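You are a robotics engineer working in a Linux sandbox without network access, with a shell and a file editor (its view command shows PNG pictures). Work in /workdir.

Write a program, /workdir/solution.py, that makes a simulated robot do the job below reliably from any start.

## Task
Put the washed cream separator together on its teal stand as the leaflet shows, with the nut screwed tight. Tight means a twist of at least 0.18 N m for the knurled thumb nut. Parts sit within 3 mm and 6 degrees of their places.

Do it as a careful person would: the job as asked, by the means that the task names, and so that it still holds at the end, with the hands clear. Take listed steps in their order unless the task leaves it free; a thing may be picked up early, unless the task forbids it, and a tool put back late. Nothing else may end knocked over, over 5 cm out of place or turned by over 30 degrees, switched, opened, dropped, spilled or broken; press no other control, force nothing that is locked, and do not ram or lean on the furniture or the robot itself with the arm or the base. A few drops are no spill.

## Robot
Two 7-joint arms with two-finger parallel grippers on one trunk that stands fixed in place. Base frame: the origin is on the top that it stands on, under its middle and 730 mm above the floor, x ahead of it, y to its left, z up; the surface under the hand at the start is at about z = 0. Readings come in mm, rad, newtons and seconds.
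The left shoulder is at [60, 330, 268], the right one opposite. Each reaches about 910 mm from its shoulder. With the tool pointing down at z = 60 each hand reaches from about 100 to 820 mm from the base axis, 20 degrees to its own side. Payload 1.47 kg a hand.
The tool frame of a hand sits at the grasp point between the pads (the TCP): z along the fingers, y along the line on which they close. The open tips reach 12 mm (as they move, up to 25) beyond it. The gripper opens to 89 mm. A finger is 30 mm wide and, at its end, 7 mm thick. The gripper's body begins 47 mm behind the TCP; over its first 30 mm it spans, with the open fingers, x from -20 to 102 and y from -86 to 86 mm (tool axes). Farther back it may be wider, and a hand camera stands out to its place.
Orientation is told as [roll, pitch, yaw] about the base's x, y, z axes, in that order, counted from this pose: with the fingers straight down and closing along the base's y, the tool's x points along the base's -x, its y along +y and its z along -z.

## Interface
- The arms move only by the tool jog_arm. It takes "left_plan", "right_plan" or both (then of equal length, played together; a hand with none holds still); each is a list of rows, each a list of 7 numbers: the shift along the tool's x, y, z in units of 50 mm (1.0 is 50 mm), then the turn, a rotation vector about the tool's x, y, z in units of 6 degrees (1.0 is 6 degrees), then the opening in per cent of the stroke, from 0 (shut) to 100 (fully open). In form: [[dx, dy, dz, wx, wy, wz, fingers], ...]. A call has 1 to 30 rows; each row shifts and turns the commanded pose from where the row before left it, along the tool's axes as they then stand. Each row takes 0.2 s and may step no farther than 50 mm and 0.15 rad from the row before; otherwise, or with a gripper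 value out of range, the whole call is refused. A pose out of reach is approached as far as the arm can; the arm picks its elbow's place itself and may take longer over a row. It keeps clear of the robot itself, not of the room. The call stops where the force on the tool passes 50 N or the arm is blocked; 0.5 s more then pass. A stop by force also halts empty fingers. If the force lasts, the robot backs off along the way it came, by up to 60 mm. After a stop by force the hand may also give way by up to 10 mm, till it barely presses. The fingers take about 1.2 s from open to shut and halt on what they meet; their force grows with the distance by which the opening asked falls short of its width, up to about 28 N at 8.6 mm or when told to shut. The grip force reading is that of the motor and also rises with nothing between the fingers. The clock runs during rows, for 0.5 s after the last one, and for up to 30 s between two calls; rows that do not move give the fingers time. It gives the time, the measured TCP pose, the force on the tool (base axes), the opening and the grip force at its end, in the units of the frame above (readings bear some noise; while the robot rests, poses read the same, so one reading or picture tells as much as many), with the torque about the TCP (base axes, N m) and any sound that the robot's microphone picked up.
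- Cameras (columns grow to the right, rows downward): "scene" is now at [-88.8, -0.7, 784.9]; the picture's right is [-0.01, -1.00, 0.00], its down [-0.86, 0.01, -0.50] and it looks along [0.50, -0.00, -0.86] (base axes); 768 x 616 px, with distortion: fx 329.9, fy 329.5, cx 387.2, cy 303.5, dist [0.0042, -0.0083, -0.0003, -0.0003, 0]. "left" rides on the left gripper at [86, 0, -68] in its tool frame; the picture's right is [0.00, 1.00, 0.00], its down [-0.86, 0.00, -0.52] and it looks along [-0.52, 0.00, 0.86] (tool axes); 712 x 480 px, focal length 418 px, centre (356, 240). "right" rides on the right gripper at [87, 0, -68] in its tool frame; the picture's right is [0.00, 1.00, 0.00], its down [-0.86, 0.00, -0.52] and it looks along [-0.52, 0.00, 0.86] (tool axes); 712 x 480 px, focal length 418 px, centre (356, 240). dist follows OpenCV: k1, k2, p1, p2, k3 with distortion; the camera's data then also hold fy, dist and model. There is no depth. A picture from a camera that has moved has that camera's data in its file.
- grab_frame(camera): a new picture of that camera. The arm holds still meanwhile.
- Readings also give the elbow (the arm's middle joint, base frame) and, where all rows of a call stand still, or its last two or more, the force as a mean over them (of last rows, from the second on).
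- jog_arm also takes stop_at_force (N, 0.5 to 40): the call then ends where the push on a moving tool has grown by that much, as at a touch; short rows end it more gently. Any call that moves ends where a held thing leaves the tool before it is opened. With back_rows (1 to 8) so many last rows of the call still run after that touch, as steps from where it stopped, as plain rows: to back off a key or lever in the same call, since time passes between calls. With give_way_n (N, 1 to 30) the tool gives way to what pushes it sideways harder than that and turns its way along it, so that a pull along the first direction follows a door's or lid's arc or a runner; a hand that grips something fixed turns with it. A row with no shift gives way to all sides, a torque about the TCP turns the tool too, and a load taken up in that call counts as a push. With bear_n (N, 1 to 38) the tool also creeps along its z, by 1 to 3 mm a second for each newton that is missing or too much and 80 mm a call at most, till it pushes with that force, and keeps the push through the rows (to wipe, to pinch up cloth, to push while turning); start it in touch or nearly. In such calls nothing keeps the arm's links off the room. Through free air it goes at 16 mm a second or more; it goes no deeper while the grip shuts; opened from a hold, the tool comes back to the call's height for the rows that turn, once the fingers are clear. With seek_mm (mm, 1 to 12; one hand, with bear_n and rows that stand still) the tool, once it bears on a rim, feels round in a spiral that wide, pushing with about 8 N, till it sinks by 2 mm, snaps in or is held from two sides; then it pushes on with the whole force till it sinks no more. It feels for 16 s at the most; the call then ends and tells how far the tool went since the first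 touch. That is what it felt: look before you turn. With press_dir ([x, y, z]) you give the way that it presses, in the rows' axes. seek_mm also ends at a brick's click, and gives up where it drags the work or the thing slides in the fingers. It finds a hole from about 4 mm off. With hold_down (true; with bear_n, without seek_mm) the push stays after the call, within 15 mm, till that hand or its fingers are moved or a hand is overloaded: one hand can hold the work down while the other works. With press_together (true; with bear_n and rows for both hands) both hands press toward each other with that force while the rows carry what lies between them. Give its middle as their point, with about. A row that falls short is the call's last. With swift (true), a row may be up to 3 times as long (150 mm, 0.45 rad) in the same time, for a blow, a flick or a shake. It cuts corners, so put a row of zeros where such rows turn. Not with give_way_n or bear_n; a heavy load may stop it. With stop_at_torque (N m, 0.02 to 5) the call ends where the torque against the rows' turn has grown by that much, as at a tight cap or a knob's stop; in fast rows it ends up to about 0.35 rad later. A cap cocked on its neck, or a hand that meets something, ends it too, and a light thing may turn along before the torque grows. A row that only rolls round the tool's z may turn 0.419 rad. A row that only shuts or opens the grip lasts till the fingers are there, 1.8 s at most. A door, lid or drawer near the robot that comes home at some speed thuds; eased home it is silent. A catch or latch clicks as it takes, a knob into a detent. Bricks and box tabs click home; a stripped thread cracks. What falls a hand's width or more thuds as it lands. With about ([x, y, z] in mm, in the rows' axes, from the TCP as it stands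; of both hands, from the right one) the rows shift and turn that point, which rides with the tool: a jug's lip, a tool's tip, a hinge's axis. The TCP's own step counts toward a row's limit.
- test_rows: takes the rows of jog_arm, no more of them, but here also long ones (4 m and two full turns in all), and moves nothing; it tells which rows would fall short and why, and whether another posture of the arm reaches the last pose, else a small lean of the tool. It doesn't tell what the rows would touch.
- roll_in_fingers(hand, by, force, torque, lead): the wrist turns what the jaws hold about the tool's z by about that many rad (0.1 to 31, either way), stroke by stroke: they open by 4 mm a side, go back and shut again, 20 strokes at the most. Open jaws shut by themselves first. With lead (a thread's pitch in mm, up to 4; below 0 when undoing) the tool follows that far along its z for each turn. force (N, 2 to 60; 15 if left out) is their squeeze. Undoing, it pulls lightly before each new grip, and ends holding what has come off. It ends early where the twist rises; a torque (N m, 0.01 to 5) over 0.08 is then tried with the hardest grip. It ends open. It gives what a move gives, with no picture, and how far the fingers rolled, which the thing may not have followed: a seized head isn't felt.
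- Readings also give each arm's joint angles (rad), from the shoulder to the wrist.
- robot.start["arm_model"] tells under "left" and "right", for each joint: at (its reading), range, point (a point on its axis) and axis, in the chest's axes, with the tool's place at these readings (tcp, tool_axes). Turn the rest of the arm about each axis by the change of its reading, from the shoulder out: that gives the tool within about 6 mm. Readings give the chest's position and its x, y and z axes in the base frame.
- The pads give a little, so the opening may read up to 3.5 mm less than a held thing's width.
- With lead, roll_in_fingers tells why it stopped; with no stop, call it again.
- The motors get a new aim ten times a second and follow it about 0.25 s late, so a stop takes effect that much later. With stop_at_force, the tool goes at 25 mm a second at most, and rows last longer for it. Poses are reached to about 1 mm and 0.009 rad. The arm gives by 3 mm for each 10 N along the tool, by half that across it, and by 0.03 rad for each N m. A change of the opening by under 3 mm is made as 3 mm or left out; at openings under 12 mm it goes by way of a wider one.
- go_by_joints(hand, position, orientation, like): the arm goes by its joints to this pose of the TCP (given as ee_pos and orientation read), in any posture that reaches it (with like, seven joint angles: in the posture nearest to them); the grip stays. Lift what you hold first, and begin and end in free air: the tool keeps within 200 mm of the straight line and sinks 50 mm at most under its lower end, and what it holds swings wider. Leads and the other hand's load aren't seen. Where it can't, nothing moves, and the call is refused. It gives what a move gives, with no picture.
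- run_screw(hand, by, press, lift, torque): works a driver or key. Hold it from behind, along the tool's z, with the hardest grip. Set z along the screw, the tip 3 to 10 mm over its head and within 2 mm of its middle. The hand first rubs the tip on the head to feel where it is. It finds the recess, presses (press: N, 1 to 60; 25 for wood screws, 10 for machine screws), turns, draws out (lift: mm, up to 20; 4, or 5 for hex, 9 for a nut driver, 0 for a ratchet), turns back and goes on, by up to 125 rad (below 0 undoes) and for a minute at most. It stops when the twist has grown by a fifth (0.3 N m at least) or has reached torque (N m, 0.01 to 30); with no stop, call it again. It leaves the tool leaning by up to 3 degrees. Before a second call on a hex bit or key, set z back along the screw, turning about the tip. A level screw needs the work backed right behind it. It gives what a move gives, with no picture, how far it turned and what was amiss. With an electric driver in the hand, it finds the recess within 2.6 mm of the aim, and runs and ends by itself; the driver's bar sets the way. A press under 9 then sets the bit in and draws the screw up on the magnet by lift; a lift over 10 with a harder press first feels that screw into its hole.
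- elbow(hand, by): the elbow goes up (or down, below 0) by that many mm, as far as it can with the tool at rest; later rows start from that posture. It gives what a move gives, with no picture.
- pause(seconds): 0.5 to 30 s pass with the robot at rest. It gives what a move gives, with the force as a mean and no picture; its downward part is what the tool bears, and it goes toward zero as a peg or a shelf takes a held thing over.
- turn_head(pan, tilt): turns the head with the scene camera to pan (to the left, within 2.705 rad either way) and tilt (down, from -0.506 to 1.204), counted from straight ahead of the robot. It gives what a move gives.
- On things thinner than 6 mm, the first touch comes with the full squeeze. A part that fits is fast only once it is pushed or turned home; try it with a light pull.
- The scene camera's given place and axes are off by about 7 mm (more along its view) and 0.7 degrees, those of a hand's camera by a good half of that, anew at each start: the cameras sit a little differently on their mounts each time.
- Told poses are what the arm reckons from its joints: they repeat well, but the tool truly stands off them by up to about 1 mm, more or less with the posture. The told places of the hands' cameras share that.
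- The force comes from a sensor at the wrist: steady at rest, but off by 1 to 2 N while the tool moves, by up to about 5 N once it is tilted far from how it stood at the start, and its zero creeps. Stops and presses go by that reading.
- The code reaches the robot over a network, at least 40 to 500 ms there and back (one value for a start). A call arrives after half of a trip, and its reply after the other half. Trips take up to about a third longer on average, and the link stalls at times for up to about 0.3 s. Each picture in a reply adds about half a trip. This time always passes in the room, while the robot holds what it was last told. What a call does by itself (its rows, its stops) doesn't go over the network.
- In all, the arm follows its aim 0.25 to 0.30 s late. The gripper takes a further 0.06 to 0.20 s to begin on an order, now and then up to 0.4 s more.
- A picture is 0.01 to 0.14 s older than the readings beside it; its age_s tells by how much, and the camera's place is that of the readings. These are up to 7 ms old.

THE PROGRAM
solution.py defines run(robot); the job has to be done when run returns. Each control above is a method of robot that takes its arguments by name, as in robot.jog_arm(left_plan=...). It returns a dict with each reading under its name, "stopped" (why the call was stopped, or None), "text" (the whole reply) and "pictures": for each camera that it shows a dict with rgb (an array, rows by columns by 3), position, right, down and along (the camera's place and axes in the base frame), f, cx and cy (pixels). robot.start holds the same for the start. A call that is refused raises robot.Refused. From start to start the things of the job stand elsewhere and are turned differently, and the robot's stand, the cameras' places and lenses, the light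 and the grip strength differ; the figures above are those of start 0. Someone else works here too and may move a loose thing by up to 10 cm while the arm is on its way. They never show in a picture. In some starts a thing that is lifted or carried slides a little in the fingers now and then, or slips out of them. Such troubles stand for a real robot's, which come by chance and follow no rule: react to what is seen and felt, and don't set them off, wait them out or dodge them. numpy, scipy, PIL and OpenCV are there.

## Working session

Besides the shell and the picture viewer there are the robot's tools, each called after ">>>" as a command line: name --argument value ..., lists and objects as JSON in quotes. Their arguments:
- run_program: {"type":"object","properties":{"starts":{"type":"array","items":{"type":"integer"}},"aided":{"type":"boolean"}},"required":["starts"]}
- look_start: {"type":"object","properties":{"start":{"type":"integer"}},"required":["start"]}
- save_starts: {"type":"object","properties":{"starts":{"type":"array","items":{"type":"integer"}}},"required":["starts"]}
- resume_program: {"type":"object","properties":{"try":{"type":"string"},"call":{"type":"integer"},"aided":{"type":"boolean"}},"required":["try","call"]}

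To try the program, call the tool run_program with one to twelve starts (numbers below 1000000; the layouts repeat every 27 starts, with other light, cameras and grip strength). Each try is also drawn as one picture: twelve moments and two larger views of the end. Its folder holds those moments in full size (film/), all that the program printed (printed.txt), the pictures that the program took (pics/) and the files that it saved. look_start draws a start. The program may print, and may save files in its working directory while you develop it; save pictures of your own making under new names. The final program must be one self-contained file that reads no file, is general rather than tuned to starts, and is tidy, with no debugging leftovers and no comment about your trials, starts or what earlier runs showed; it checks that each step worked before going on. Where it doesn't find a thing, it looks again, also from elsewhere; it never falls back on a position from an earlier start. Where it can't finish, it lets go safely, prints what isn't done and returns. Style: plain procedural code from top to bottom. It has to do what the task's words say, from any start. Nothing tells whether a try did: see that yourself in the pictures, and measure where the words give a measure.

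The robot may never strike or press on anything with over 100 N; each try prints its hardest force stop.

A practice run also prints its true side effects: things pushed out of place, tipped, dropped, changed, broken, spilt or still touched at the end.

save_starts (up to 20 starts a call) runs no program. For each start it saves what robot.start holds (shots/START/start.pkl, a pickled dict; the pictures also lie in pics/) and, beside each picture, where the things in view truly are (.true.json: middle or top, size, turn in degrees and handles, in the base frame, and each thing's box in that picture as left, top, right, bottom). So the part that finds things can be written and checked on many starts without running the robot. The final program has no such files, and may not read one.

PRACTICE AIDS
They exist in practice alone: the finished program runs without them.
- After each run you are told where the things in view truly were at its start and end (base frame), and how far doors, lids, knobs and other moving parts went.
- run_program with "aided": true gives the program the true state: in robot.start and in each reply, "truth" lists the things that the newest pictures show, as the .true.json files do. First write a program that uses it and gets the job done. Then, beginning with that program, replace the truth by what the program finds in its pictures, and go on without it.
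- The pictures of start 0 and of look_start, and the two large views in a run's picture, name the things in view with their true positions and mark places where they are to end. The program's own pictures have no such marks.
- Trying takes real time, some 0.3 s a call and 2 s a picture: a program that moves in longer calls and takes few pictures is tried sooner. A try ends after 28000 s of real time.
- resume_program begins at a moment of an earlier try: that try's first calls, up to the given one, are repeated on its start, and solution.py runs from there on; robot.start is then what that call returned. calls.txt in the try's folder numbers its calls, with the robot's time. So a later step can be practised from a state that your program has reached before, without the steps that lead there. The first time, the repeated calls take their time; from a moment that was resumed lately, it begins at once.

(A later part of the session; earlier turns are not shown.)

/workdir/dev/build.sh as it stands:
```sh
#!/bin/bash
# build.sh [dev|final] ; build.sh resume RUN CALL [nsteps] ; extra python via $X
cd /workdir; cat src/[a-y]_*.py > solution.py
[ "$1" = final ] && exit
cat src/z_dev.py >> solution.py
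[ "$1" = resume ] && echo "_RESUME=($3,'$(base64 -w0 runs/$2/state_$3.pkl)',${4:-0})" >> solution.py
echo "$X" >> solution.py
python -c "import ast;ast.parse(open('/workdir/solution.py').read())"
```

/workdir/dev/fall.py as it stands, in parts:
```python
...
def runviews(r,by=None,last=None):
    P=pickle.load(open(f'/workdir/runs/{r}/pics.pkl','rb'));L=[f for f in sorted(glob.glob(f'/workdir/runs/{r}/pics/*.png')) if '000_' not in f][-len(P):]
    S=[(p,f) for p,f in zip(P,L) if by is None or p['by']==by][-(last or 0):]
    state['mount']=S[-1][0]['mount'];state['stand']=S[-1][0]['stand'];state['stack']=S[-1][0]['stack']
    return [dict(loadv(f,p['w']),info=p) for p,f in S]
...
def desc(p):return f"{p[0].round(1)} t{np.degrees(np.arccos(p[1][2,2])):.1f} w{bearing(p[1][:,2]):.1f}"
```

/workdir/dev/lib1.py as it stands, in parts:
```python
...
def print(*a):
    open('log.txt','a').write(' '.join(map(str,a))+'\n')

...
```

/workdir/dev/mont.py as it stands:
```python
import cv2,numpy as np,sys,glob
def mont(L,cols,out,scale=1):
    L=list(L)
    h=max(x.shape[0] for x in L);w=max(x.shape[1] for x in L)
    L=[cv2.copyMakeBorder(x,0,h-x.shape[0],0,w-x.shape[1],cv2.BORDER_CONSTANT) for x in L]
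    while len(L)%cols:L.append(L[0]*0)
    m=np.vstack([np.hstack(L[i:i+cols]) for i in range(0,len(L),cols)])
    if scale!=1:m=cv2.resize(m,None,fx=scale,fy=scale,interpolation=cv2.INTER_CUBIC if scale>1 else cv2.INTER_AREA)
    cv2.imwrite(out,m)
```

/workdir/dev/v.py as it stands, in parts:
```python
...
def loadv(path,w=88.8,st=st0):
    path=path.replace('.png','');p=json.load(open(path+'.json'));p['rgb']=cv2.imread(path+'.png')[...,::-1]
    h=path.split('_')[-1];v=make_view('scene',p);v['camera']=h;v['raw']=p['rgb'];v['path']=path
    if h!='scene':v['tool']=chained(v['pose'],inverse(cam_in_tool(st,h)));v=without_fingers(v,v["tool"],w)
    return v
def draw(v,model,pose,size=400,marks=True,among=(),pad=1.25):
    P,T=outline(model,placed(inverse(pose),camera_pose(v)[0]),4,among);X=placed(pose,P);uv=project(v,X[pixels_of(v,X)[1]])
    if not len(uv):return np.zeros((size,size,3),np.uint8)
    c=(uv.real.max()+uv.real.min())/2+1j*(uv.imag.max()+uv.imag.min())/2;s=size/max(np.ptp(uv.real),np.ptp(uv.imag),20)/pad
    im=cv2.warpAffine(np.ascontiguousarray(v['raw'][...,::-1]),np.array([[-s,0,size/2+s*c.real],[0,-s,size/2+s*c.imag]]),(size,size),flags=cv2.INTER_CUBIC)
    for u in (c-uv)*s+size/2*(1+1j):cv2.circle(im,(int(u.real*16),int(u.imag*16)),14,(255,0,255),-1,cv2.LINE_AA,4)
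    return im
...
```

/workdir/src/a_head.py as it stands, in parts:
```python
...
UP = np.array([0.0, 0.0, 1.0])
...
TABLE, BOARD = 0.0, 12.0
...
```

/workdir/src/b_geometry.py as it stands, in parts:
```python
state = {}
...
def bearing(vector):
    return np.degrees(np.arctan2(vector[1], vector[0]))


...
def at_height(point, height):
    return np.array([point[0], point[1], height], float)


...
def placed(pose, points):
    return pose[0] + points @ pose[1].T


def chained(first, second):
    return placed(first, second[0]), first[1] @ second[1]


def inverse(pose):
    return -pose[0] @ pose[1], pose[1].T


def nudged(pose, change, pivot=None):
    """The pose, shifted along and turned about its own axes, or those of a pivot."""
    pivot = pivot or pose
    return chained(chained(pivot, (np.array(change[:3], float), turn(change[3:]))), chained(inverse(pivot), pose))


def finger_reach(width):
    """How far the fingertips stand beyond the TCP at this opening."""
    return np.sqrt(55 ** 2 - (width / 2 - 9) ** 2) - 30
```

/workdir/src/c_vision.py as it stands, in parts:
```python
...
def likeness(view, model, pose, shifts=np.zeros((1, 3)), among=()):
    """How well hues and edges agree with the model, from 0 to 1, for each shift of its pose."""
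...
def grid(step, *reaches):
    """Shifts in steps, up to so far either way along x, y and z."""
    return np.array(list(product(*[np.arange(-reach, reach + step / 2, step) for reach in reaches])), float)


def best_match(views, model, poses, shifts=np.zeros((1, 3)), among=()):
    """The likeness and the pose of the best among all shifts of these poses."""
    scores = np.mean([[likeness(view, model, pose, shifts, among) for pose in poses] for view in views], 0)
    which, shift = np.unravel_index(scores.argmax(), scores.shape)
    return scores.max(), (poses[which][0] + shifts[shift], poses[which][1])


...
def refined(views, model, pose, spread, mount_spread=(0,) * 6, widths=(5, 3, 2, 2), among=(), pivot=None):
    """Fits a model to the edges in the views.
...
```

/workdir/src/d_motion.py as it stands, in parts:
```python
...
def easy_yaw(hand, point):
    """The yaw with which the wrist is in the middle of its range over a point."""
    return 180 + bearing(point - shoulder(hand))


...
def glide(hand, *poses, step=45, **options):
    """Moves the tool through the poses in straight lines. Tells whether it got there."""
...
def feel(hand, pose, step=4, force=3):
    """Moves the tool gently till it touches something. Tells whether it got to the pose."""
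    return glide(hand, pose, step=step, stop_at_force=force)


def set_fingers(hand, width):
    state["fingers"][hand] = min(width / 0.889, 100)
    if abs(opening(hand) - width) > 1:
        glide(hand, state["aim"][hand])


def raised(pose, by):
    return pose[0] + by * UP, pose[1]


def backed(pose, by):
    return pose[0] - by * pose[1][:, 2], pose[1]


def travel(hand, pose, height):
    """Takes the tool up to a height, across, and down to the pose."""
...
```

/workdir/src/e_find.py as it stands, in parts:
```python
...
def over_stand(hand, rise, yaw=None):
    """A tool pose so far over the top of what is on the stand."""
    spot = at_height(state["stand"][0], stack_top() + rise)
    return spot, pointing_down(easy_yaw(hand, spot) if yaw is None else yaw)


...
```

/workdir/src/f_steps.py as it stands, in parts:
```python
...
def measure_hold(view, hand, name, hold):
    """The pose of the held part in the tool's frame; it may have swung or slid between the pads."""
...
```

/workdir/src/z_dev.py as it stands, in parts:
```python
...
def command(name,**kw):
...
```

View /workdir/dev/a.png

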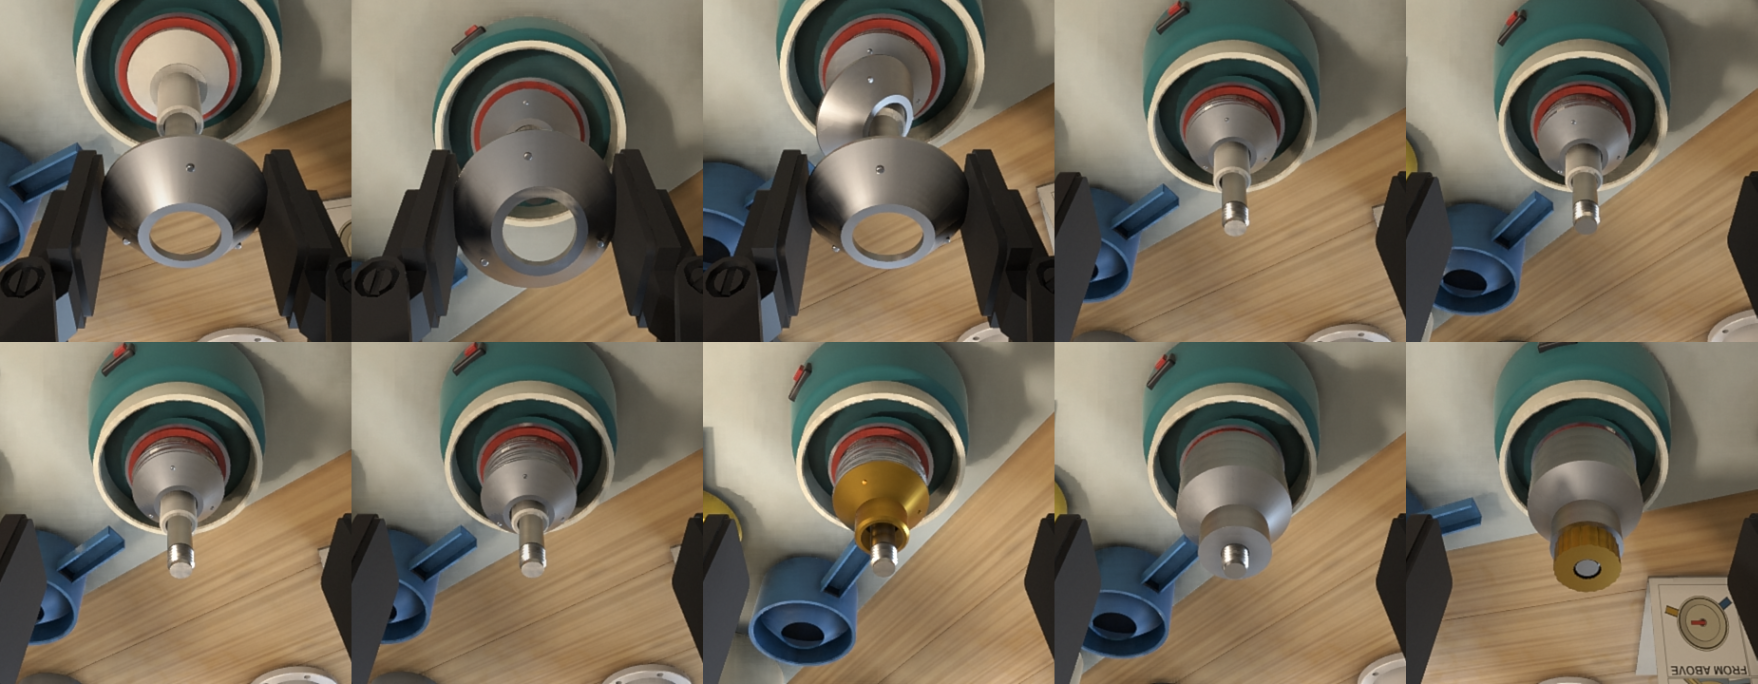

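```bash
cd /workdir && X='STEPS[:]=STEPS[:4]' dev/build.sh; cat dev/x_drop.py; cat dev/x_left.py; cat dev/fall.py
```

```text
def assemble():
    name=_PART;hand=PARTS[name]['hand'];rng=np.random.default_rng(_SEED)
    state['steps']=[s for s in STEPS if s[0]==name][:1]+[s for s in state['steps'] if s[0]!=name]
    for cycle in range(_CYCLES):
        try:
            pose=locate(hand,name)
            if not pose: print('lost');break
            print(cycle,'call',_D['n'],pose[0].round(),'tilt',round(tilt_of(pose)),'way',round(bearing(pose[1][:,2])))
            if tilt_of(pose)>60 and name in LYING: set_upright(hand,name,pose); continue
            n=len(state['pegs']);take_up(hand,name,pose)
            here=state['aim'][hand];glide(hand,raised(here,40));here=state['aim'][hand]
            P=np.array([p[0] for _,p in state['pegs']+state['seen']]);c=P.mean(0)+(P[rng.integers(len(P))]-P.mean(0))*rng.uniform(0,.6)+rng.uniform(-25,25,3)
            w=rng.uniform(0,360);yaw=easy_yaw(hand,c)
            glide(hand,(at_height(c,here[0][2]),pointing_down(yaw)))
            glide(hand,(at_height(c,_HIGH),leaning(w,rng.uniform(45,55))@pointing_down(yaw)))
            set_fingers(hand,70);glide(hand,raised(state['aim'][hand],60));glide(hand,(state['aim'][hand][0],pointing_down(yaw)))
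        except RuntimeError as e: print('  ',e); put_back(hand,name)
_assemble=assemble;_bring=bring_over;_drops={}
def bring_over(hand,name,height,hold):
    if _drops.get(name,0)<_DROPS.get(name,0):
        _drops[name]=_drops.get(name,0)+1
        rng=np.random.default_rng(int(state['readings']['clock']*10)+_D['n'])
        seated=chained(seat_pose(name,height),inverse(hold));top=stack_top()+25+seated[0][2]-BOARD-height
        here=state['aim'][hand];f=max(rng.uniform(-.6,.7),0);h=top if f else rng.uniform(here[0][2],top)
        glide(hand,(at_height(here[0],h),here[1]))
        if f:glide(hand,(at_height(here[0]+f*(seated[0]-here[0]),h),here[1]))
        glide(hand,nudged(state['aim'][hand],(0,0,0,*rng.normal(0,4,2),0)))
        set_fingers(hand,opening(hand)+20)
        _log('!','DROP',name,f,h)
        raise RuntimeError(f'dropped {name} f{f:.1f} h{h:.0f}')
    return _bring(hand,name,height,hold)
_loc=locate
def locate(hand,name):
    p=_loc(hand,name)
    if not p or tilt_of(p)>5 or p[0][2]>14:print('  ',_D['n'],name,p and (p[0].round(),round(tilt_of(p))))
    return p
def assemble():
    state['steps']=[s for s in STEPS if PARTS[s[0]]['hand']=='left'];park('left');park('right');spot_stand()
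    _assemble()
exec(open('/workdir/dev/v.py').read())
import time
from scipy.ndimage import gaussian_filter
def runviews(r,by=None,last=None):
    P=pickle.load(open(f'/workdir/runs/{r}/pics.pkl','rb'));L=[f for f in sorted(glob.glob(f'/workdir/runs/{r}/pics/*.png')) if '000_' not in f][-len(P):]
    S=[(p,f) for p,f in zip(P,L) if by is None or p['by']==by][-(last or 0):]
    state['mount']=S[-1][0]['mount'];state['stand']=S[-1][0]['stand'];state['stack']=S[-1][0]['stack']
    return [dict(loadv(f,p['w']),info=p) for p,f in S]
def tipped(model, tilts, step):
    poses = []
    for tilt in tilts:
        for way in np.linspace(0, 360, int(360 * np.sin(np.radians(tilt)) / step) + 1, endpoint=False):
            points = rims(model) @ leaning(way, tilt).T
            poses.append((BOARD * UP - at_height(points.mean(0), points[:, 2].min()), leaning(way, tilt)))
    return poses
def desc(p):return f"{p[0].round(1)} t{np.degrees(np.arccos(p[1][2,2])):.1f} w{bearing(p[1][:,2]):.1f}"
```

>>> run_program --starts '[5005,5012]' --aided true

```text
start 5005: the program ran to its end; ended at 244 s after 130 calls; force stops 0; side effects: none; picture: runs/064_start5005/film.png
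truly, at the start (base frame, mm): separator stand middle [428.0, -51.0, 96.0], turned 135.0 degrees; rubber bowl seal middle [640.0, -50.0, 28.0], turned 135.0 degrees; milk distributor middle [702.0, -112.0, 35.0], turned 135.0 degrees; cone disc middle [765.0, -173.0, 36.0], turned 135.0 degrees; cone disc middle [828.0, -235.0, 36.0], turned 135.0 degrees; cone disc middle [566.0, -125.0, 36.0], turned 135.0 degrees; cone disc middle [629.0, -186.0, 36.0], turned 135.0 degrees; cone disc middle [691.0, -248.0, 36.0], turned 135.0 degrees; cone disc middle [492.0, -199.0, 36.0], turned 135.0 degrees; cone disc middle [555.0, -261.0, 36.0], turned 135.0 degrees; cone disc middle [618.0, -323.0, 36.0], turned 135.0 degrees; brass parting disc middle [680.0, -385.0, 44.0], turned 135.0 degrees; bowl hood middle [754.0, -310.0, 45.0], turned 135.0 degrees; skim milk pan middle [257.0, 39.0, 41.0], turned -45.0 degrees; cream pan middle [372.0, 137.0, 30.0], turned -25.0 degrees; float chamber middle [255.0, 329.0, 32.0], turned 135.0 degrees
truly, at the end (base frame, mm): separator stand middle [428.0, -51.0, 96.0], turned 135.0 degrees; rubber bowl seal middle [428.0, -51.0, 102.0], turned 143.0 degrees; milk distributor middle [428.0, -51.0, 126.0], turned 134.0 degrees; cone disc middle [429.0, -51.0, 118.0], turned 138.0 degrees; cone disc middle [828.0, -235.0, 36.0], turned 135.0 degrees; cone disc middle [428.0, -51.0, 115.0], turned 135.0 degrees; cone disc middle [629.0, -186.0, 36.0], turned 135.0 degrees; cone disc middle [691.0, -248.0, 36.0], turned 135.0 degrees; cone disc middle [492.0, -199.0, 36.0], turned 135.0 degrees; cone disc middle [555.0, -261.0, 36.0], turned 135.0 degrees; cone disc middle [618.0, -323.0, 36.0], turned 135.0 degrees; brass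 parting disc middle [680.0, -385.0, 44.0], turned 135.0 degrees; bowl hood middle [754.0, -310.0, 45.0], turned 135.0 degrees; skim milk pan middle [257.0, 39.0, 41.0], turned -45.0 degrees; cream pan middle [372.0, 137.0, 30.0], turned -25.0 degrees; float chamber middle [255.0, 329.0, 32.0], turned 135.0 degrees
The separator is together and the nut is tight.

start 5012: the program ran to its end; ended at 228 s after 130 calls; force stops 0; side effects: none; picture: runs/064_start5012/film.png
truly, at the start (base frame, mm): separator stand middle [464.0, -94.0, 96.0], turned 136.0 degrees; rubber bowl seal middle [676.0, -90.0, 28.0], turned 136.0 degrees; milk distributor middle [740.0, -150.0, 35.0], turned 136.0 degrees; cone disc middle [803.0, -211.0, 36.0], turned 136.0 degrees; cone disc middle [867.0, -272.0, 36.0], turned 136.0 degrees; cone disc middle [604.0, -165.0, 36.0], turned 136.0 degrees; cone disc middle [667.0, -226.0, 36.0], turned 136.0 degrees; cone disc middle [731.0, -287.0, 36.0], turned 136.0 degrees; cone disc middle [531.0, -241.0, 36.0], turned 136.0 degrees; cone disc middle [595.0, -302.0, 36.0], turned 136.0 degrees; cone disc middle [658.0, -363.0, 36.0], turned 136.0 degrees; brass parting disc middle [722.0, -424.0, 44.0], turned 136.0 degrees; bowl hood middle [794.0, -348.0, 45.0], turned 136.0 degrees; skim milk pan middle [292.0, -6.0, 41.0], turned -44.0 degrees; cream pan middle [406.0, 93.0, 30.0], turned -24.0 degrees; float chamber middle [286.0, 284.0, 32.0], turned 136.0 degrees
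truly, at the end (base frame, mm): separator stand middle [464.0, -94.0, 96.0], turned 136.0 degrees; rubber bowl seal middle [464.0, -94.0, 102.0], turned 148.0 degrees; milk distributor middle [465.0, -94.0, 126.0], turned 137.0 degrees; cone disc middle [465.0, -94.0, 118.0], turned 139.0 degrees; cone disc middle [867.0, -272.0, 36.0], turned 136.0 degrees; cone disc middle [465.0, -94.0, 115.0], turned 145.0 degrees; cone disc middle [667.0, -226.0, 36.0], turned 136.0 degrees; cone disc middle [731.0, -287.0, 36.0], turned 136.0 degrees; cone disc middle [531.0, -241.0, 36.0], turned 136.0 degrees; cone disc middle [595.0, -302.0, 36.0], turned 136.0 degrees; cone disc middle [658.0, -363.0, 36.0], turned 136.0 degrees; brass parting disc middle [722.0, -424.0, 44.0], turned 136.0 degrees; bowl hood middle [794.0, -348.0, 45.0], turned 136.0 degrees; skim milk pan middle [292.0, -6.0, 41.0], turned -44.0 degrees; cream pan middle [406.0, 93.0, 30.0], turned -24.0 degrees; float chamber middle [286.0, 284.0, 32.0], turned 136.0 degrees
The separator is together and the nut is tight.
```

```bash
cd /workdir && ls runs/064_start5012/*.pkl runs/064_start5005/*.pkl; awk '$2>=108' runs/064_start5012/log.txt | cut -c1-150; cat dev/v.py | head -30
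cat > dev/x_peek.py <<'E'
def assemble():
    r=state['robot'].start
    print(r['text'][:900]); print([(t['name'],t['centre'],t.get('tilt')) for t in command('grab_frame',camera='right').get('truth',[]) if t['centre'][2]>90])
E
X="$(cat dev/x_peek.py)" dev/build.sh resume 064_start5012 $(ls runs/064_start5012/state_*.pkl | sed 's/.*_//;s/.pkl//' | sort -n | tail -1)
```

```text
runs/064_start5005/pics.pkl
runs/064_start5005/state_105.pkl
runs/064_start5005/state_20.pkl
runs/064_start5005/state_64.pkl
runs/064_start5005/state_85.pkl
runs/064_start5012/pics.pkl
runs/064_start5012/state_105.pkl
runs/064_start5012/state_20.pkl
runs/064_start5012/state_64.pkl
runs/064_start5012/state_85.pkl
= 108 disc [803, -211, 36] z[29, 43] t0 y136 stand [464, -94, 96] z[12, 179] t0 y136
v 108 identify disc:0.85@804,-208,30
* 108 close_look <803.9 -208.5 29.8 t0.0 y0.0>
m 109 jog_ <771.9 -213.7 113.1 t21.6 y-170.0> w 66.00 0.00 F [-0.7, 0.0, -0.2]
m 110 jog_ <777.0 -212.6 98.4 t21.1 y-170.1> w 66.00 0.00 F [-0.8, 0.0, -0.2]
m 111 jog_ <798.8 -209.1 43.5 t21.2 y-170.1> w 66.00 0.30 F [-0.6, -0.1, -0.4]
m 112 jog_ <798.7 -209.1 43.6 t21.2 y-170.1> w 50.80 27.90 F [-0.7, -0.1, 0.1]
* 112 take_hold <-0.1 0.0 14.8 t21.2 y-169.4>
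m 113 jog_ <798.2 -209.1 75.4 t21.2 y-170.1> w 50.80 26.70 F [-0.9, -0.1, -0.4]
m 114 jog_ <797.9 -209.7 217.7 t21.2 y-170.1> w 50.80 27.50 F [-0.7, -0.2, -0.2]
m 115 go_b <458.4 -93.5 218.3 t21.4 y-170.2> w 50.40 27.30 F [-0.7, -0.4, 0.2]
m 116 jog_ <458.9 -93.0 205.0 t21.3 y-170.3> w 50.40 26.50 F [-0.7, -0.2, -0.2]
= 117 disc [463, -94, 199] z[190, 209] t4 y138 stand [464, -94, 96] z[12, 179] t0 y136
* 117 measure_hold <-2.5 0.2 16.3 t12.4 y-169.9> 0.46
s 117 update_stand True <464.1 -92.2 12.0 t0.0 y0.0> 0.58
m 118 jog_ <462.9 -91.7 203.6 t12.5 y-170.3> w 50.40 27.10 F [-0.7, -0.1, -0.2]
* 118 bring_over <463.1 -92.1 127.0 t12.4 y-170.1>
t 119 jog_ <463.7 -91.7 149.8 t12.5 y-170.3> w 50.40 26.90 F [-0.7, -0.5, 0.1] stopped in row 21 (right hand): TOUCH
! 120 jog_ <462.1 -92.6 132.5 t12.6 y-170.3> w 50.40 27.10 F [-1.6, -0.9, 0.8] bear_n seek_mm the right tool went since the first touch: [-1.6, -1.0, 
m 121 jog_ <462.1 -92.6 137.7 t12.6 y-170.3> w 50.40 26.80 F [-0.6, -0.2, -0.3]
m 122 jog_ <462.1 -92.6 137.7 t12.6 y-170.3> w 60.40 0.10 F [-0.5, -0.1, -0.3]
m 123 jog_ <461.7 -92.6 163.0 t12.6 y-170.3> w 60.40 0.10 F [-0.4, -0.2, -0.3]
m 124 jog_ <461.3 -92.6 223.9 t12.4 y-170.3> w 60.40 0.10 F [-0.3, -0.5, -0.2]
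m 125 go_b <508.4 -84.1 224.4 t0.2 y-170.2> w 60.40 0.00 F [0.1, -0.2, 0.3]
m 126 jog_ <508.3 -84.3 224.3 t0.1 y-170.2> w 88.40 0.00 F [-0.1, 0.0, 0.4]
= 127 disc [465, -94, 118] z[111, 125] t0 y139 stand [464, -94, 96] z[12, 179] t0 y136
s 127 update_stand True <463.8 -92.5 12.0 t0.0 y0.0> 0.59
* 127 inspect <0.1 -0.2 0.0 t0.0 y0.0> 0.70
x 127 sits_right True
d 127 fit_part
m 128 go_b <440.4 329.9 379.6 t0.2 y179.8> w 88.80 0.10 F [0.2, 0.5, -0.2]
m 129 jog_ <508.6 -84.3 379.4 t0.1 y-170.2> w 88.40 0.10 F [-0.1, -0.3, 0.0]
m 130 go_b <440.3 -329.7 380.0 t0.1 y-179.9> w 88.40 0.00 F [-0.2, -0.2, 0.1]
# 130 END left 0 clock 227.80 wall 349 cpu 12
import numpy as np,cv2,json,glob,pickle,os,sys
sys.path.insert(0,'/workdir/dev')
from mont import mont
MARKS={};HUES={}
for f in sorted(glob.glob('/workdir/src/[a-y]_*.py')):exec(compile(open(f).read(),f,'exec'))
c=pickle.load(open('/workdir/dev/cal005.pkl','rb'))
state['mount']={'scene':np.zeros(6),'left':np.r_[c[:3],np.degrees(c[3:6]/100)],'right':np.r_[c[8:11],np.degrees(c[11:14]/100)]}
st0=pickle.load(open('/workdir/shots/0/start.pkl','rb'))
def cam_in_tool(st,h):
    p=st['pictures'][h];T=(np.array(st[h+'_ee_pos']),Rotation.from_euler('xyz',st[h+'_orientation']).as_matrix()@FINGERS_DOWN)
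    return chained(inverse(T),(np.array(p['position']),Rotation.from_matrix([p['right'],p['down'],p['along']]).as_matrix().T))
def loadv(path,w=88.8,st=st0):
    path=path.replace('.png','');p=json.load(open(path+'.json'));p['rgb']=cv2.imread(path+'.png')[...,::-1]
    h=path.split('_')[-1];v=make_view('scene',p);v['camera']=h;v['raw']=p['rgb'];v['path']=path
    if h!='scene':v['tool']=chained(v['pose'],inverse(cam_in_tool(st,h)));v=without_fingers(v,v["tool"],w)
    return v
def draw(v,model,pose,size=400,marks=True,among=(),pad=1.25):
    P,T=outline(model,placed(inverse(pose),camera_pose(v)[0]),4,among);X=placed(pose,P);uv=project(v,X[pixels_of(v,X)[1]])
    if not len(uv):return np.zeros((size,size,3),np.uint8)
    c=(uv.real.max()+uv.real.min())/2+1j*(uv.imag.max()+uv.imag.min())/2;s=size/max(np.ptp(uv.real),np.ptp(uv.imag),20)/pad
    im=cv2.warpAffine(np.ascontiguousarray(v['raw'][...,::-1]),np.array([[-s,0,size/2+s*c.real],[0,-s,size/2+s*c.imag]]),(size,size),flags=cv2.INTER_CUBIC)
    for u in (c-uv)*s+size/2*(1+1j):cv2.circle(im,(int(u.real*16),int(u.imag*16)),14,(255,0,255),-1,cv2.LINE_AA,4)
    return im
def P3(x,y,z,yaw=0):return np.array([x,y,z],float),turn(yaw*UP)
def ortho(v,pose,o,u,w,ru,rw,s=5):
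    a=np.arange(ru[0],ru[1],1/s);b=np.arange(rw[1],rw[0],-1/s)
    X=placed(pose,np.array(o)+a[None,:,None]*np.array(u)+b[:,None,None]*np.array(w));uv=project(v,X)
    im=cv2.remap(np.ascontiguousarray(v['raw'][...,::-1]),np.float32(uv.real),np.float32(uv.imag),cv2.INTER_CUBIC)
    for x in range(int(np.ceil(ru[0]/10))*10,ru[1],10):cv2.line(im,(int((x-ru[0])*s),0),(int((x-ru[0])*s),8),(255,0,255));cv2.putText(im,str(x),(int((x-ru[0])*s)-8,20),0,.4,(255,0,255))
    for y in range(int(np.ceil(rw[0]/10))*10,rw[1],10):cv2.line(im,(0,int((rw[1]-y)*s)),(8,int((rw[1]-y)*s)),(255,0,255));cv2.putText(im,str(y),(10,int((rw[1]-y)*s)+4),0,.4,(255,0,255))
```

>>> resume_program --try "063_start5012" --call 139 --aided true

```text
start 5012: the program ran to its end; ended at 295 s after 1 calls; force stops 0; side effects: sp disc1 is still touched; picture: runs/065_start5012/film.png
truly, at the start (base frame, mm): separator stand middle [464.0, -94.0, 96.0], turned 136.0 degrees; rubber bowl seal middle [676.0, -90.0, 28.0], turned 136.0 degrees; milk distributor middle [740.0, -150.0, 35.0], turned 136.0 degrees; cone disc middle [803.0, -211.0, 36.0], turned 136.0 degrees; cone disc middle [867.0, -272.0, 36.0], turned 136.0 degrees; cone disc middle [604.0, -165.0, 36.0], turned 136.0 degrees; cone disc middle [667.0, -226.0, 36.0], turned 136.0 degrees; cone disc middle [731.0, -287.0, 36.0], turned 136.0 degrees; cone disc middle [531.0, -241.0, 36.0], turned 136.0 degrees; cone disc middle [595.0, -302.0, 36.0], turned 136.0 degrees; cone disc middle [658.0, -363.0, 36.0], turned 136.0 degrees; brass parting disc middle [722.0, -424.0, 44.0], turned 136.0 degrees; bowl hood middle [794.0, -348.0, 45.0], turned 136.0 degrees; skim milk pan middle [292.0, -6.0, 41.0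], turned -44.0 degrees; cream pan middle [406.0, 93.0, 30.0], turned -24.0 degrees; float chamber middle [286.0, 284.0, 32.0], turned 136.0 degrees
truly, at the end (base frame, mm): separator stand middle [464.0, -94.0, 96.0], turned 136.0 degrees; rubber bowl seal middle [465.0, -94.0, 102.0], turned 169.0 degrees; milk distributor middle [465.0, -94.0, 126.0], turned 136.0 degrees; cone disc middle [467.0, -95.0, 144.0], turned 138.0 degrees; cone disc middle [465.0, -94.0, 115.0], turned 136.0 degrees; cone disc middle [667.0, -226.0, 36.0], turned 136.0 degrees; cone disc middle [731.0, -287.0, 36.0], turned 136.0 degrees; cone disc middle [531.0, -241.0, 36.0], turned 136.0 degrees; cone disc middle [595.0, -302.0, 36.0], turned 136.0 degrees; cone disc middle [658.0, -363.0, 36.0], turned 136.0 degrees; bowl hood middle [794.0, -348.0, 45.0], turned 136.0 degrees; skim milk pan middle [292.0, -6.0, 41.0], turned -44.0 degrees; cream pan middle [406.0, 93.0, 30.0], turned -24.0 degrees; float chamber middle [286.0, 284.0, 32.0], turned 136.0 degrees; milk float middle [527.0, 80.0, 20.0], turned 136.0 degrees; milk tank middle [172.0, 143.0, 53.0], turned 136.0 degrees
clock: 294.2
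left_ee_pos: [439.8, 330.7, 379.9]
left_orientation: [0.003, 0.0, 3.138]
left_ft_force: [0.2, 0.3, -0.1]
left_torque: [-0.06, 0.02, 0.01]
left_gripper_width: 88.8
left_grasp_force: 0.1
left_joint angles: [0.012, -0.318, -0.012, 1.927, -0.002, 1.531, -0.003]
left_elbow: [18.1, 330.9, 562.8]
right_ee_pos: [463.8, -92.4, 146.4]
right_orientation: [-0.005, 0.22, -2.974]
right_ft_force: [-0.5, -0.3, -0.2]
right_torque: [0.05, -0.06, 0.01]
right_gripper_width: 49.6
right_grasp_force: 24.5
right_joint angles: [0.497, -0.014, 0.056, 2.377, -0.141, 0.578, 0.497]
right_elbow: [101.1, -304.2, 562.0]
right joints allow a turn about the tool's z of: [2.443, -3.491]
chest position: [0.0, 0.2, 268.0]
chest axes: [[1.0, 0.0, 0.0], [0.0, 1.0, 0.0], [0.0, 0.0, 1.0]]
head pan, tilt: [0.002, 1.0]
stopped in row 22 (right hand): the force on the tool changed by as much as was asked; the commande
[('separator stand', [464.0, -94.0, 96.0], 0), ('rubber bowl seal', [465.0, -94.0, 102.0], 0), ('milk distributor', [465.0, -94.0, 126.0], 0), ('cone disc', [467.0, -95.0, 144.0], 14), ('cone disc', [465.0, -94.0, 115.0], 0)]
```

```bash
cd /workdir && cat > dev/holds.py <<'E'
import glob,re,sys,numpy as np
rows=[]
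for f in sorted(glob.glob('runs/*/log.txt')):
    if not re.match(sys.argv[1],f[5:]):continue
    L=open(f).read().split('\n');part=None
    for i,l in enumerate(L):
        if l.startswith('# '):part=re.sub(r' [\d.]+ clock.*','',l.split(' ',2)[2])
        if 'measure_hold' in l:
            t=re.search(r't([\d.]+) y\S+> ([\d.]+)',l);tt=[re.search(r' t([\d.]+) y\S+> w ([\d.]+)',x) for x in L[max(i-4,0):i] if x[:1] in 'mt!' and '> w ' in x][-1]
            tr=re.search(r' t(\d+) ',L[i-1]);nxt=[]
            for x in L[i+1:i+9]:
                if x.startswith('='):break
                nxt.append(x)
            rows.append((part,f[5:-8],int(l.split()[1]),float(tt[1]),round(float(t[1])-float(tt[1]),1),tr and int(tr[1]),float(t[2]),float(tt[2]),any('seek_mm' in x for x in nxt)))
for p in dict.fromkeys(r[0] for r in rows):
    R=[r for r in rows if r[0]==p];print(p,len(R),'seeks',sum(r[-1] for r in R),'score pct',np.percentile([r[6] for r in R],[0,5,25,50]).round(2))
for r in rows:
    if r[0]=='disc' and (r[-1] or abs(abs(r[4])-r[5])>2.5):print(r[1:])
E
python dev/holds.py '04[69]|059|060|064'
```

```text
distributor 38 seeks 11 score pct [0.57 0.6  0.67 0.69]
disc 283 seeks 9 score pct [0.42 0.63 0.69 0.73]
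parting disc 33 seeks 0 score pct [0.58 0.63 0.67 0.7 ]
hood 31 seeks 5 score pct [0.58 0.63 0.67 0.71]
nut 31 seeks 0 score pct [0.4  0.48 0.56 0.58]
skim pan 31 seeks 0 score pct [0.49 0.49 0.55 0.57]
cream pan 31 seeks 0 score pct [0.41 0.49 0.56 0.62]
float chamber 31 seeks 0 score pct [0.68 0.72 0.77 0.81]
float 31 seeks 0 score pct [0.53 0.54 0.56 0.6 ]
tank 31 seeks 0 score pct [0.45 0.5  0.54 0.56]
tap 31 seeks 1 score pct [0.62 0.64 0.69 0.72]
('046_start84', 94, 0.3, 0.4, 0, 0.75, 51.6, True)
('046_start85', 113, 15.7, 0.1, 5, 0.42, 50.5, True)
('049_start92', 133, 0.2, 0.4, 1, 0.84, 51.2, True)
('049_start94', 118, 10.6, 0.3, 1, 0.66, 50.4, True)
('060_start112', 94, 0.1, 0.0, 0, 0.69, 51.4, True)
('060_start112', 156, 0.3, -0.2, 0, 0.67, 51.4, True)
('060_start118', 114, 0.2, -0.1, 0, 0.76, 51.4, True)
('064_start5005', 117, 14.4, 0.5, 0, 0.61, 50.8, True)
('064_start5012', 117, 21.3, -8.9, 4, 0.46, 50.4, True)
```

```bash
cd /workdir && cat > dev/t.py <<'E'
exec(open('/workdir/dev/fall.py').read())
import re
out=[]
for r,n in(('064_start5012',117),('046_start85',113),('064_start5005',117),('064_start5012',-1)):
    v=[v for v in runviews(r,'bring_over') if v['info']['n']==abs(n) or n<0][-1];p=v['info'];state['mount']=p['mount']
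    tool,w=p['tool'],p['w']
    if n<0:v=loadv('runs/063_start5012/pics/163_right.png',50);tool=chained(v['pose'],chained(inverse(runviews(r,'bring_over')[-1]['pose']),tool))
    tool_pose=lambda h:tool;opening=lambda h:w
    hold=chained(inverse(tool),(placed(tool,np.array([0,0,15.3]))+UP,np.eye(3)))
    body=[('disc',0)];g=chained(tool,hold)
    m=chained(tool,measure_hold(v,'right','disc',hold))
    print(r,desc(g),likeness(v,body,g),desc(m),likeness(v,body,m),p['stand'][0])
    pads=backed(tool,7-finger_reach(w))
    s,b=best_match([v],body,[nudged(g,(0,0,0,x,y,0),pads) for x in range(-8,9,2) for y in range(-20,21,2)],grid(.8,6.4,.8,6.4)@tool[1].T)
    b=refined([v],body,b,(1,.3,1,2,2,0),pivot=pads);print('   ',s,desc(b),likeness(v,body,b),(b[0]-g[0])@tool[1])
    out+=[draw(v,body,x,330) for x in(g,m,b)]
mont(out,6,'dev/a.png')
E
python dev/t.py
```

```text
064_start5012 [464.4 -92.1 191.7] t0.0 w-171.5 [0.1] [462.7 -92.6 189.4] t8.8 w-170.0 [0.4] [464.1 -92.5  12. ]
    0.7188654357659369 [462.6 -92.2 193.1] t4.2 w-92.7 [0.8] [-1.2 -0.2 -1.9]
046_start85 [430.8 -62.6 191.4] t0.0 w3.0 [0.2] [431.  -61.9 191.5] t0.3 w34.8 [0.4] [431.3 -62.2  12. ]
    0.629378792761043 [431.5 -62.4 192.1] t4.8 w83.0 [0.7] [ 0.9 -0.1 -0.5]
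064_start5005 [428.2 -50.4 189.6] tnan w12.7 [0.2] [427.3 -50.9 189.5] t0.8 w-164.4 [0.5] [427.9 -50.6  12. ]
    0.5756594560650229 [428.  -50.5 191.4] t1.8 w-113.5 [0.6] [ 0.2 -0.  -1.8]
064_start5012 [464.9 -92.5 190.8] t0.0 w-173.2 [0.1] [462.9 -92.9 189.3] t8.7 w-170.2 [0.5] [464.1 -92.5  12. ]
    0.7495991518841338 [462.9 -92.7 193.4] t3.0 w-85.3 [0.8] [-1.  -0.1 -3.1]<string>:16: RuntimeWarning: invalid value encountered in arccos
```

View /workdir/dev/a.png

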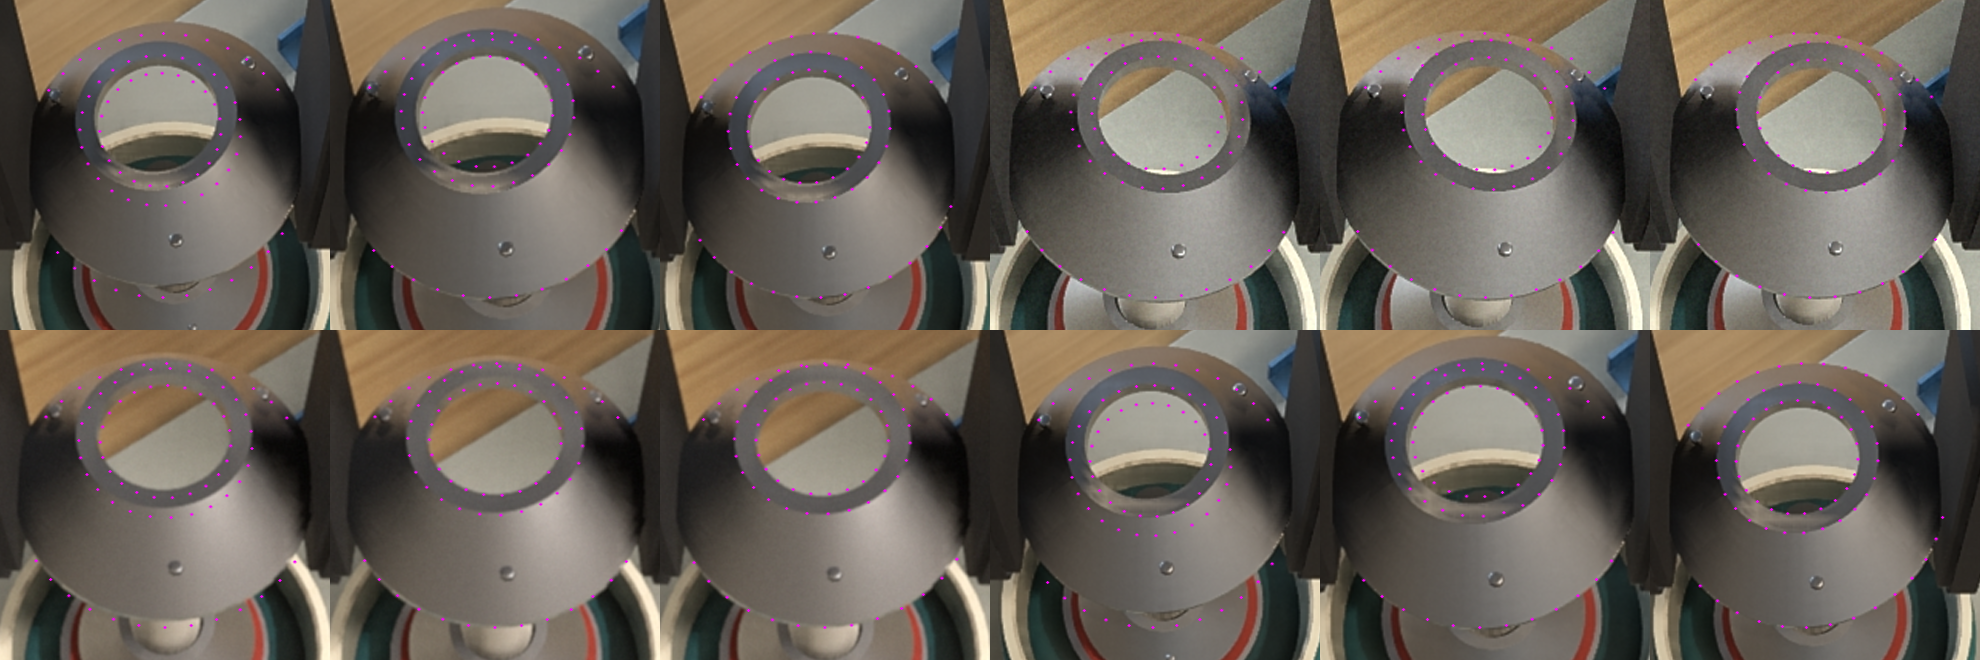

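```bash
cd /workdir && cat dev/ed.py; cat > dev/x_press.py <<'E'
def press_disc(hand,height,twist,gap=24):
    spot, axes = over_stand(hand, 40, easy_yaw(hand, state["stand"][0]) + twist)
    travel(hand,(spot,axes),spot[2])
    set_fingers(hand, gap)
    flat = at_height(spot, BOARD + height + 13.3 + finger_reach(gap)), axes
    feel(hand, raised(flat, -6), step=1.5, force=2)
    e=tool_pose(hand)[0][2] - flat[0][2];F=state['readings']['right_ft_force']
    glide(hand,(spot,axes))
    print(twist,round(bearing(axes[:,1])),round(e,1),F,[(t['centre'],t.get('tilt')) for t in command('grab_frame',camera='right').get('truth',[]) if t['centre'][2]>90 and 'disc' in t['name']])
def assemble():
    print([(t['name'],t['centre'],t.get('tilt')) for t in command('grab_frame',camera='right').get('truth',[]) if t['centre'][2]>90])
    for tw in _TW:press_disc('right',98.5,tw)
E
X="$(cat dev/x_press.py)
_TW=(0,60,-60,0)" dev/build.sh resume 064_start5012 105
```

```text
def sub(f,a,b):
    f='/workdir/src/'+f;s=open(f).read();assert s.count(a)==1,(f,a,s.count(a));open(f,'w').write(s.replace(a,b))
```

>>> resume_program --try "063_start5012" --call 147 --aided true

```text
start 5012: the program ran to its end; ended at 370 s after 22 calls; force stops 0; side effects: none; picture: runs/066_start5012/film.png
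truly, at the start (base frame, mm): separator stand middle [464.0, -94.0, 96.0], turned 136.0 degrees; rubber bowl seal middle [676.0, -90.0, 28.0], turned 136.0 degrees; milk distributor middle [740.0, -150.0, 35.0], turned 136.0 degrees; cone disc middle [803.0, -211.0, 36.0], turned 136.0 degrees; cone disc middle [867.0, -272.0, 36.0], turned 136.0 degrees; cone disc middle [604.0, -165.0, 36.0], turned 136.0 degrees; cone disc middle [667.0, -226.0, 36.0], turned 136.0 degrees; cone disc middle [731.0, -287.0, 36.0], turned 136.0 degrees; cone disc middle [531.0, -241.0, 36.0], turned 136.0 degrees; cone disc middle [595.0, -302.0, 36.0], turned 136.0 degrees; cone disc middle [658.0, -363.0, 36.0], turned 136.0 degrees; brass parting disc middle [722.0, -424.0, 44.0], turned 136.0 degrees; bowl hood middle [794.0, -348.0, 45.0], turned 136.0 degrees; skim milk pan middle [292.0, -6.0, 41.0], turned -44.0 degrees; cream pan middle [406.0, 93.0, 30.0], turned -24.0 degrees; float chamber middle [286.0, 284.0, 32.0], turned 136.0 degrees
truly, at the end (base frame, mm): separator stand middle [464.0, -94.0, 96.0], turned 136.0 degrees; rubber bowl seal middle [465.0, -94.0, 102.0], turned 169.0 degrees; milk distributor middle [465.0, -94.0, 126.0], turned 137.0 degrees; cone disc middle [465.0, -94.0, 118.0], turned 135.0 degrees; cone disc middle [867.0, -272.0, 36.0], turned 136.0 degrees; cone disc middle [465.0, -93.0, 115.0], turned 136.0 degrees; cone disc middle [667.0, -226.0, 36.0], turned 136.0 degrees; cone disc middle [731.0, -287.0, 36.0], turned 136.0 degrees; cone disc middle [531.0, -241.0, 36.0], turned 136.0 degrees; cone disc middle [595.0, -302.0, 36.0], turned 136.0 degrees; cone disc middle [658.0, -363.0, 36.0], turned 136.0 degrees; brass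 parting disc middle [722.0, -424.0, 44.0], turned 136.0 degrees; bowl hood middle [794.0, -348.0, 45.0], turned 136.0 degrees; skim milk pan middle [293.0, -6.0, 41.0], turned -44.0 degrees; cream pan middle [406.0, 93.0, 30.0], turned -24.0 degrees; float chamber middle [286.0, 284.0, 32.0], turned 136.0 degrees
[('separator stand', [464.0, -94.0, 96.0], 0), ('rubber bowl seal', [465.0, -94.0, 102.0], 0), ('milk distributor', [465.0, -94.0, 126.0], 0), ('cone disc', [465.0, -93.0, 118.0], 0), ('cone disc', [465.0, -93.0, 115.0], 0)]
0 -60 1.1 [-0.4, -0.3, 0.7] [([465.0, -94.0, 118.0], 0), ([465.0, -93.0, 115.0], 0)]
60 0 1.2 [-0.3, -0.3, 0.9] [([465.0, -94.0, 118.0], 0), ([465.0, -93.0, 115.0], 0)]
-60 -120 1.2 [-0.2, -0.4, 1.2] [([465.0, -94.0, 118.0], 0), ([465.0, -93.0, 115.0], 0)]
0 -60 1.1 [0.1, -0.1, 1.0] [([465.0, -94.0, 118.0], 0), ([465.0, -93.0, 115.0], 0)]
```

```bash
cd /workdir && n=$(grep -n 'put_back' runs/060_start120/log.txt | head -1 | cut -d: -f1); sed -n "$((n-17)),$((n))p" runs/060_start120/log.txt | cut -c1-170; cat >> dev/holds.py <<'E'
D=np.array([r[3:8] for r in rows if r[0]=='disc' and r[5] is not None],float)
for a,b in((0,2),(2,8),(8,14),(14,20),(20,26),(26,40)):
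    m=D[(D[:,0]>=a)&(D[:,0]<b)];print(a,b,len(m),'true tilt',np.bincount(m[:,2].astype(int)),'width',np.percentile(m[:,4],[0,10,50,90]))
E
python dev/holds.py '04[69]|059|060|064' | tail -6
```

```text
# 142 disc 104.50 clock 251.10 wall 557 cpu 47
m 143 go_b <513.3 -237.8 224.3 t0.2 y169.7> w 88.80 0.00 F [0.1, -0.1, 0.1]
m 144 jog_ <514.0 -238.1 118.6 t0.2 y169.8> w 88.80 0.00 F [0.3, -0.2, 0.2]
= 145 disc [514, -240, 36] z[29, 43] t0 y135 stand [452, -91, 96] z[12, 179] t0 y135
v 145 identify disc:0.76@513,-240,30
* 145 close_look <513.5 -239.9 29.8 t0.0 y0.0>
m 146 jog_ <513.6 -237.9 119.4 t0.1 y169.8> w 65.90 0.00 F [-0.2, -0.2, 0.2]
m 147 jog_ <514.0 -239.8 104.0 t0.1 y169.8> w 65.90 0.20 F [0.0, -0.2, 0.1]
m 148 jog_ <513.2 -239.9 43.4 t0.2 y169.8> w 65.90 0.00 F [0.0, 0.0, 0.1]
m 149 jog_ <513.1 -239.9 43.6 t0.2 y169.8> w 51.50 25.70 F [-0.1, -0.1, 0.3]
* 149 take_hold <0.4 0.0 13.8 t0.2 y169.8>
m 150 jog_ <513.4 -240.1 75.3 t0.2 y169.8> w 51.50 25.20 F [0.1, 0.1, 0.1]
m 151 jog_ <512.7 -240.2 215.9 t0.2 y169.9> w 51.50 25.40 F [0.2, 0.3, -0.2]
! 152 go_b <454.7 -96.6 217.3 t0.6 y170.0> w 14.40 1.30 F [0.1, 0.2, 0.2] heard: thud stopped (right hand): the held thing left the tool
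m 153 jog_ <450.6 -90.9 204.9 t0.1 y169.9> w 0.00 16.20 F [0.3, 0.1, 0.4]
m 154 jog_ <450.6 -91.2 204.9 t0.0 y169.9> w 60.80 0.00 F [0.3, 0.0, 0.2]
m 155 jog_ <451.4 -91.3 230.0 t0.0 y169.9> w 60.80 0.00 F [-0.3, -0.2, 0.3]
! 155 put_back
0 2 209 true tilt [190  18   0   1] width [50.3 50.9 51.4 51.7]
2 8 2 true tilt [2] width [51.5  51.52 51.6  51.68]
8 14 14 true tilt [12  2] width [50.4  50.73 51.1  51.58]
14 20 20 true tilt [19  0  0  0  0  1] width [50.5  50.79 51.1  51.21]
20 26 19 true tilt [17  1  0  0  1] width [50.4 50.7 51.1 51.7]
26 40 19 true tilt [18  0  1] width [50.8  50.88 51.4  51.7 ]
```

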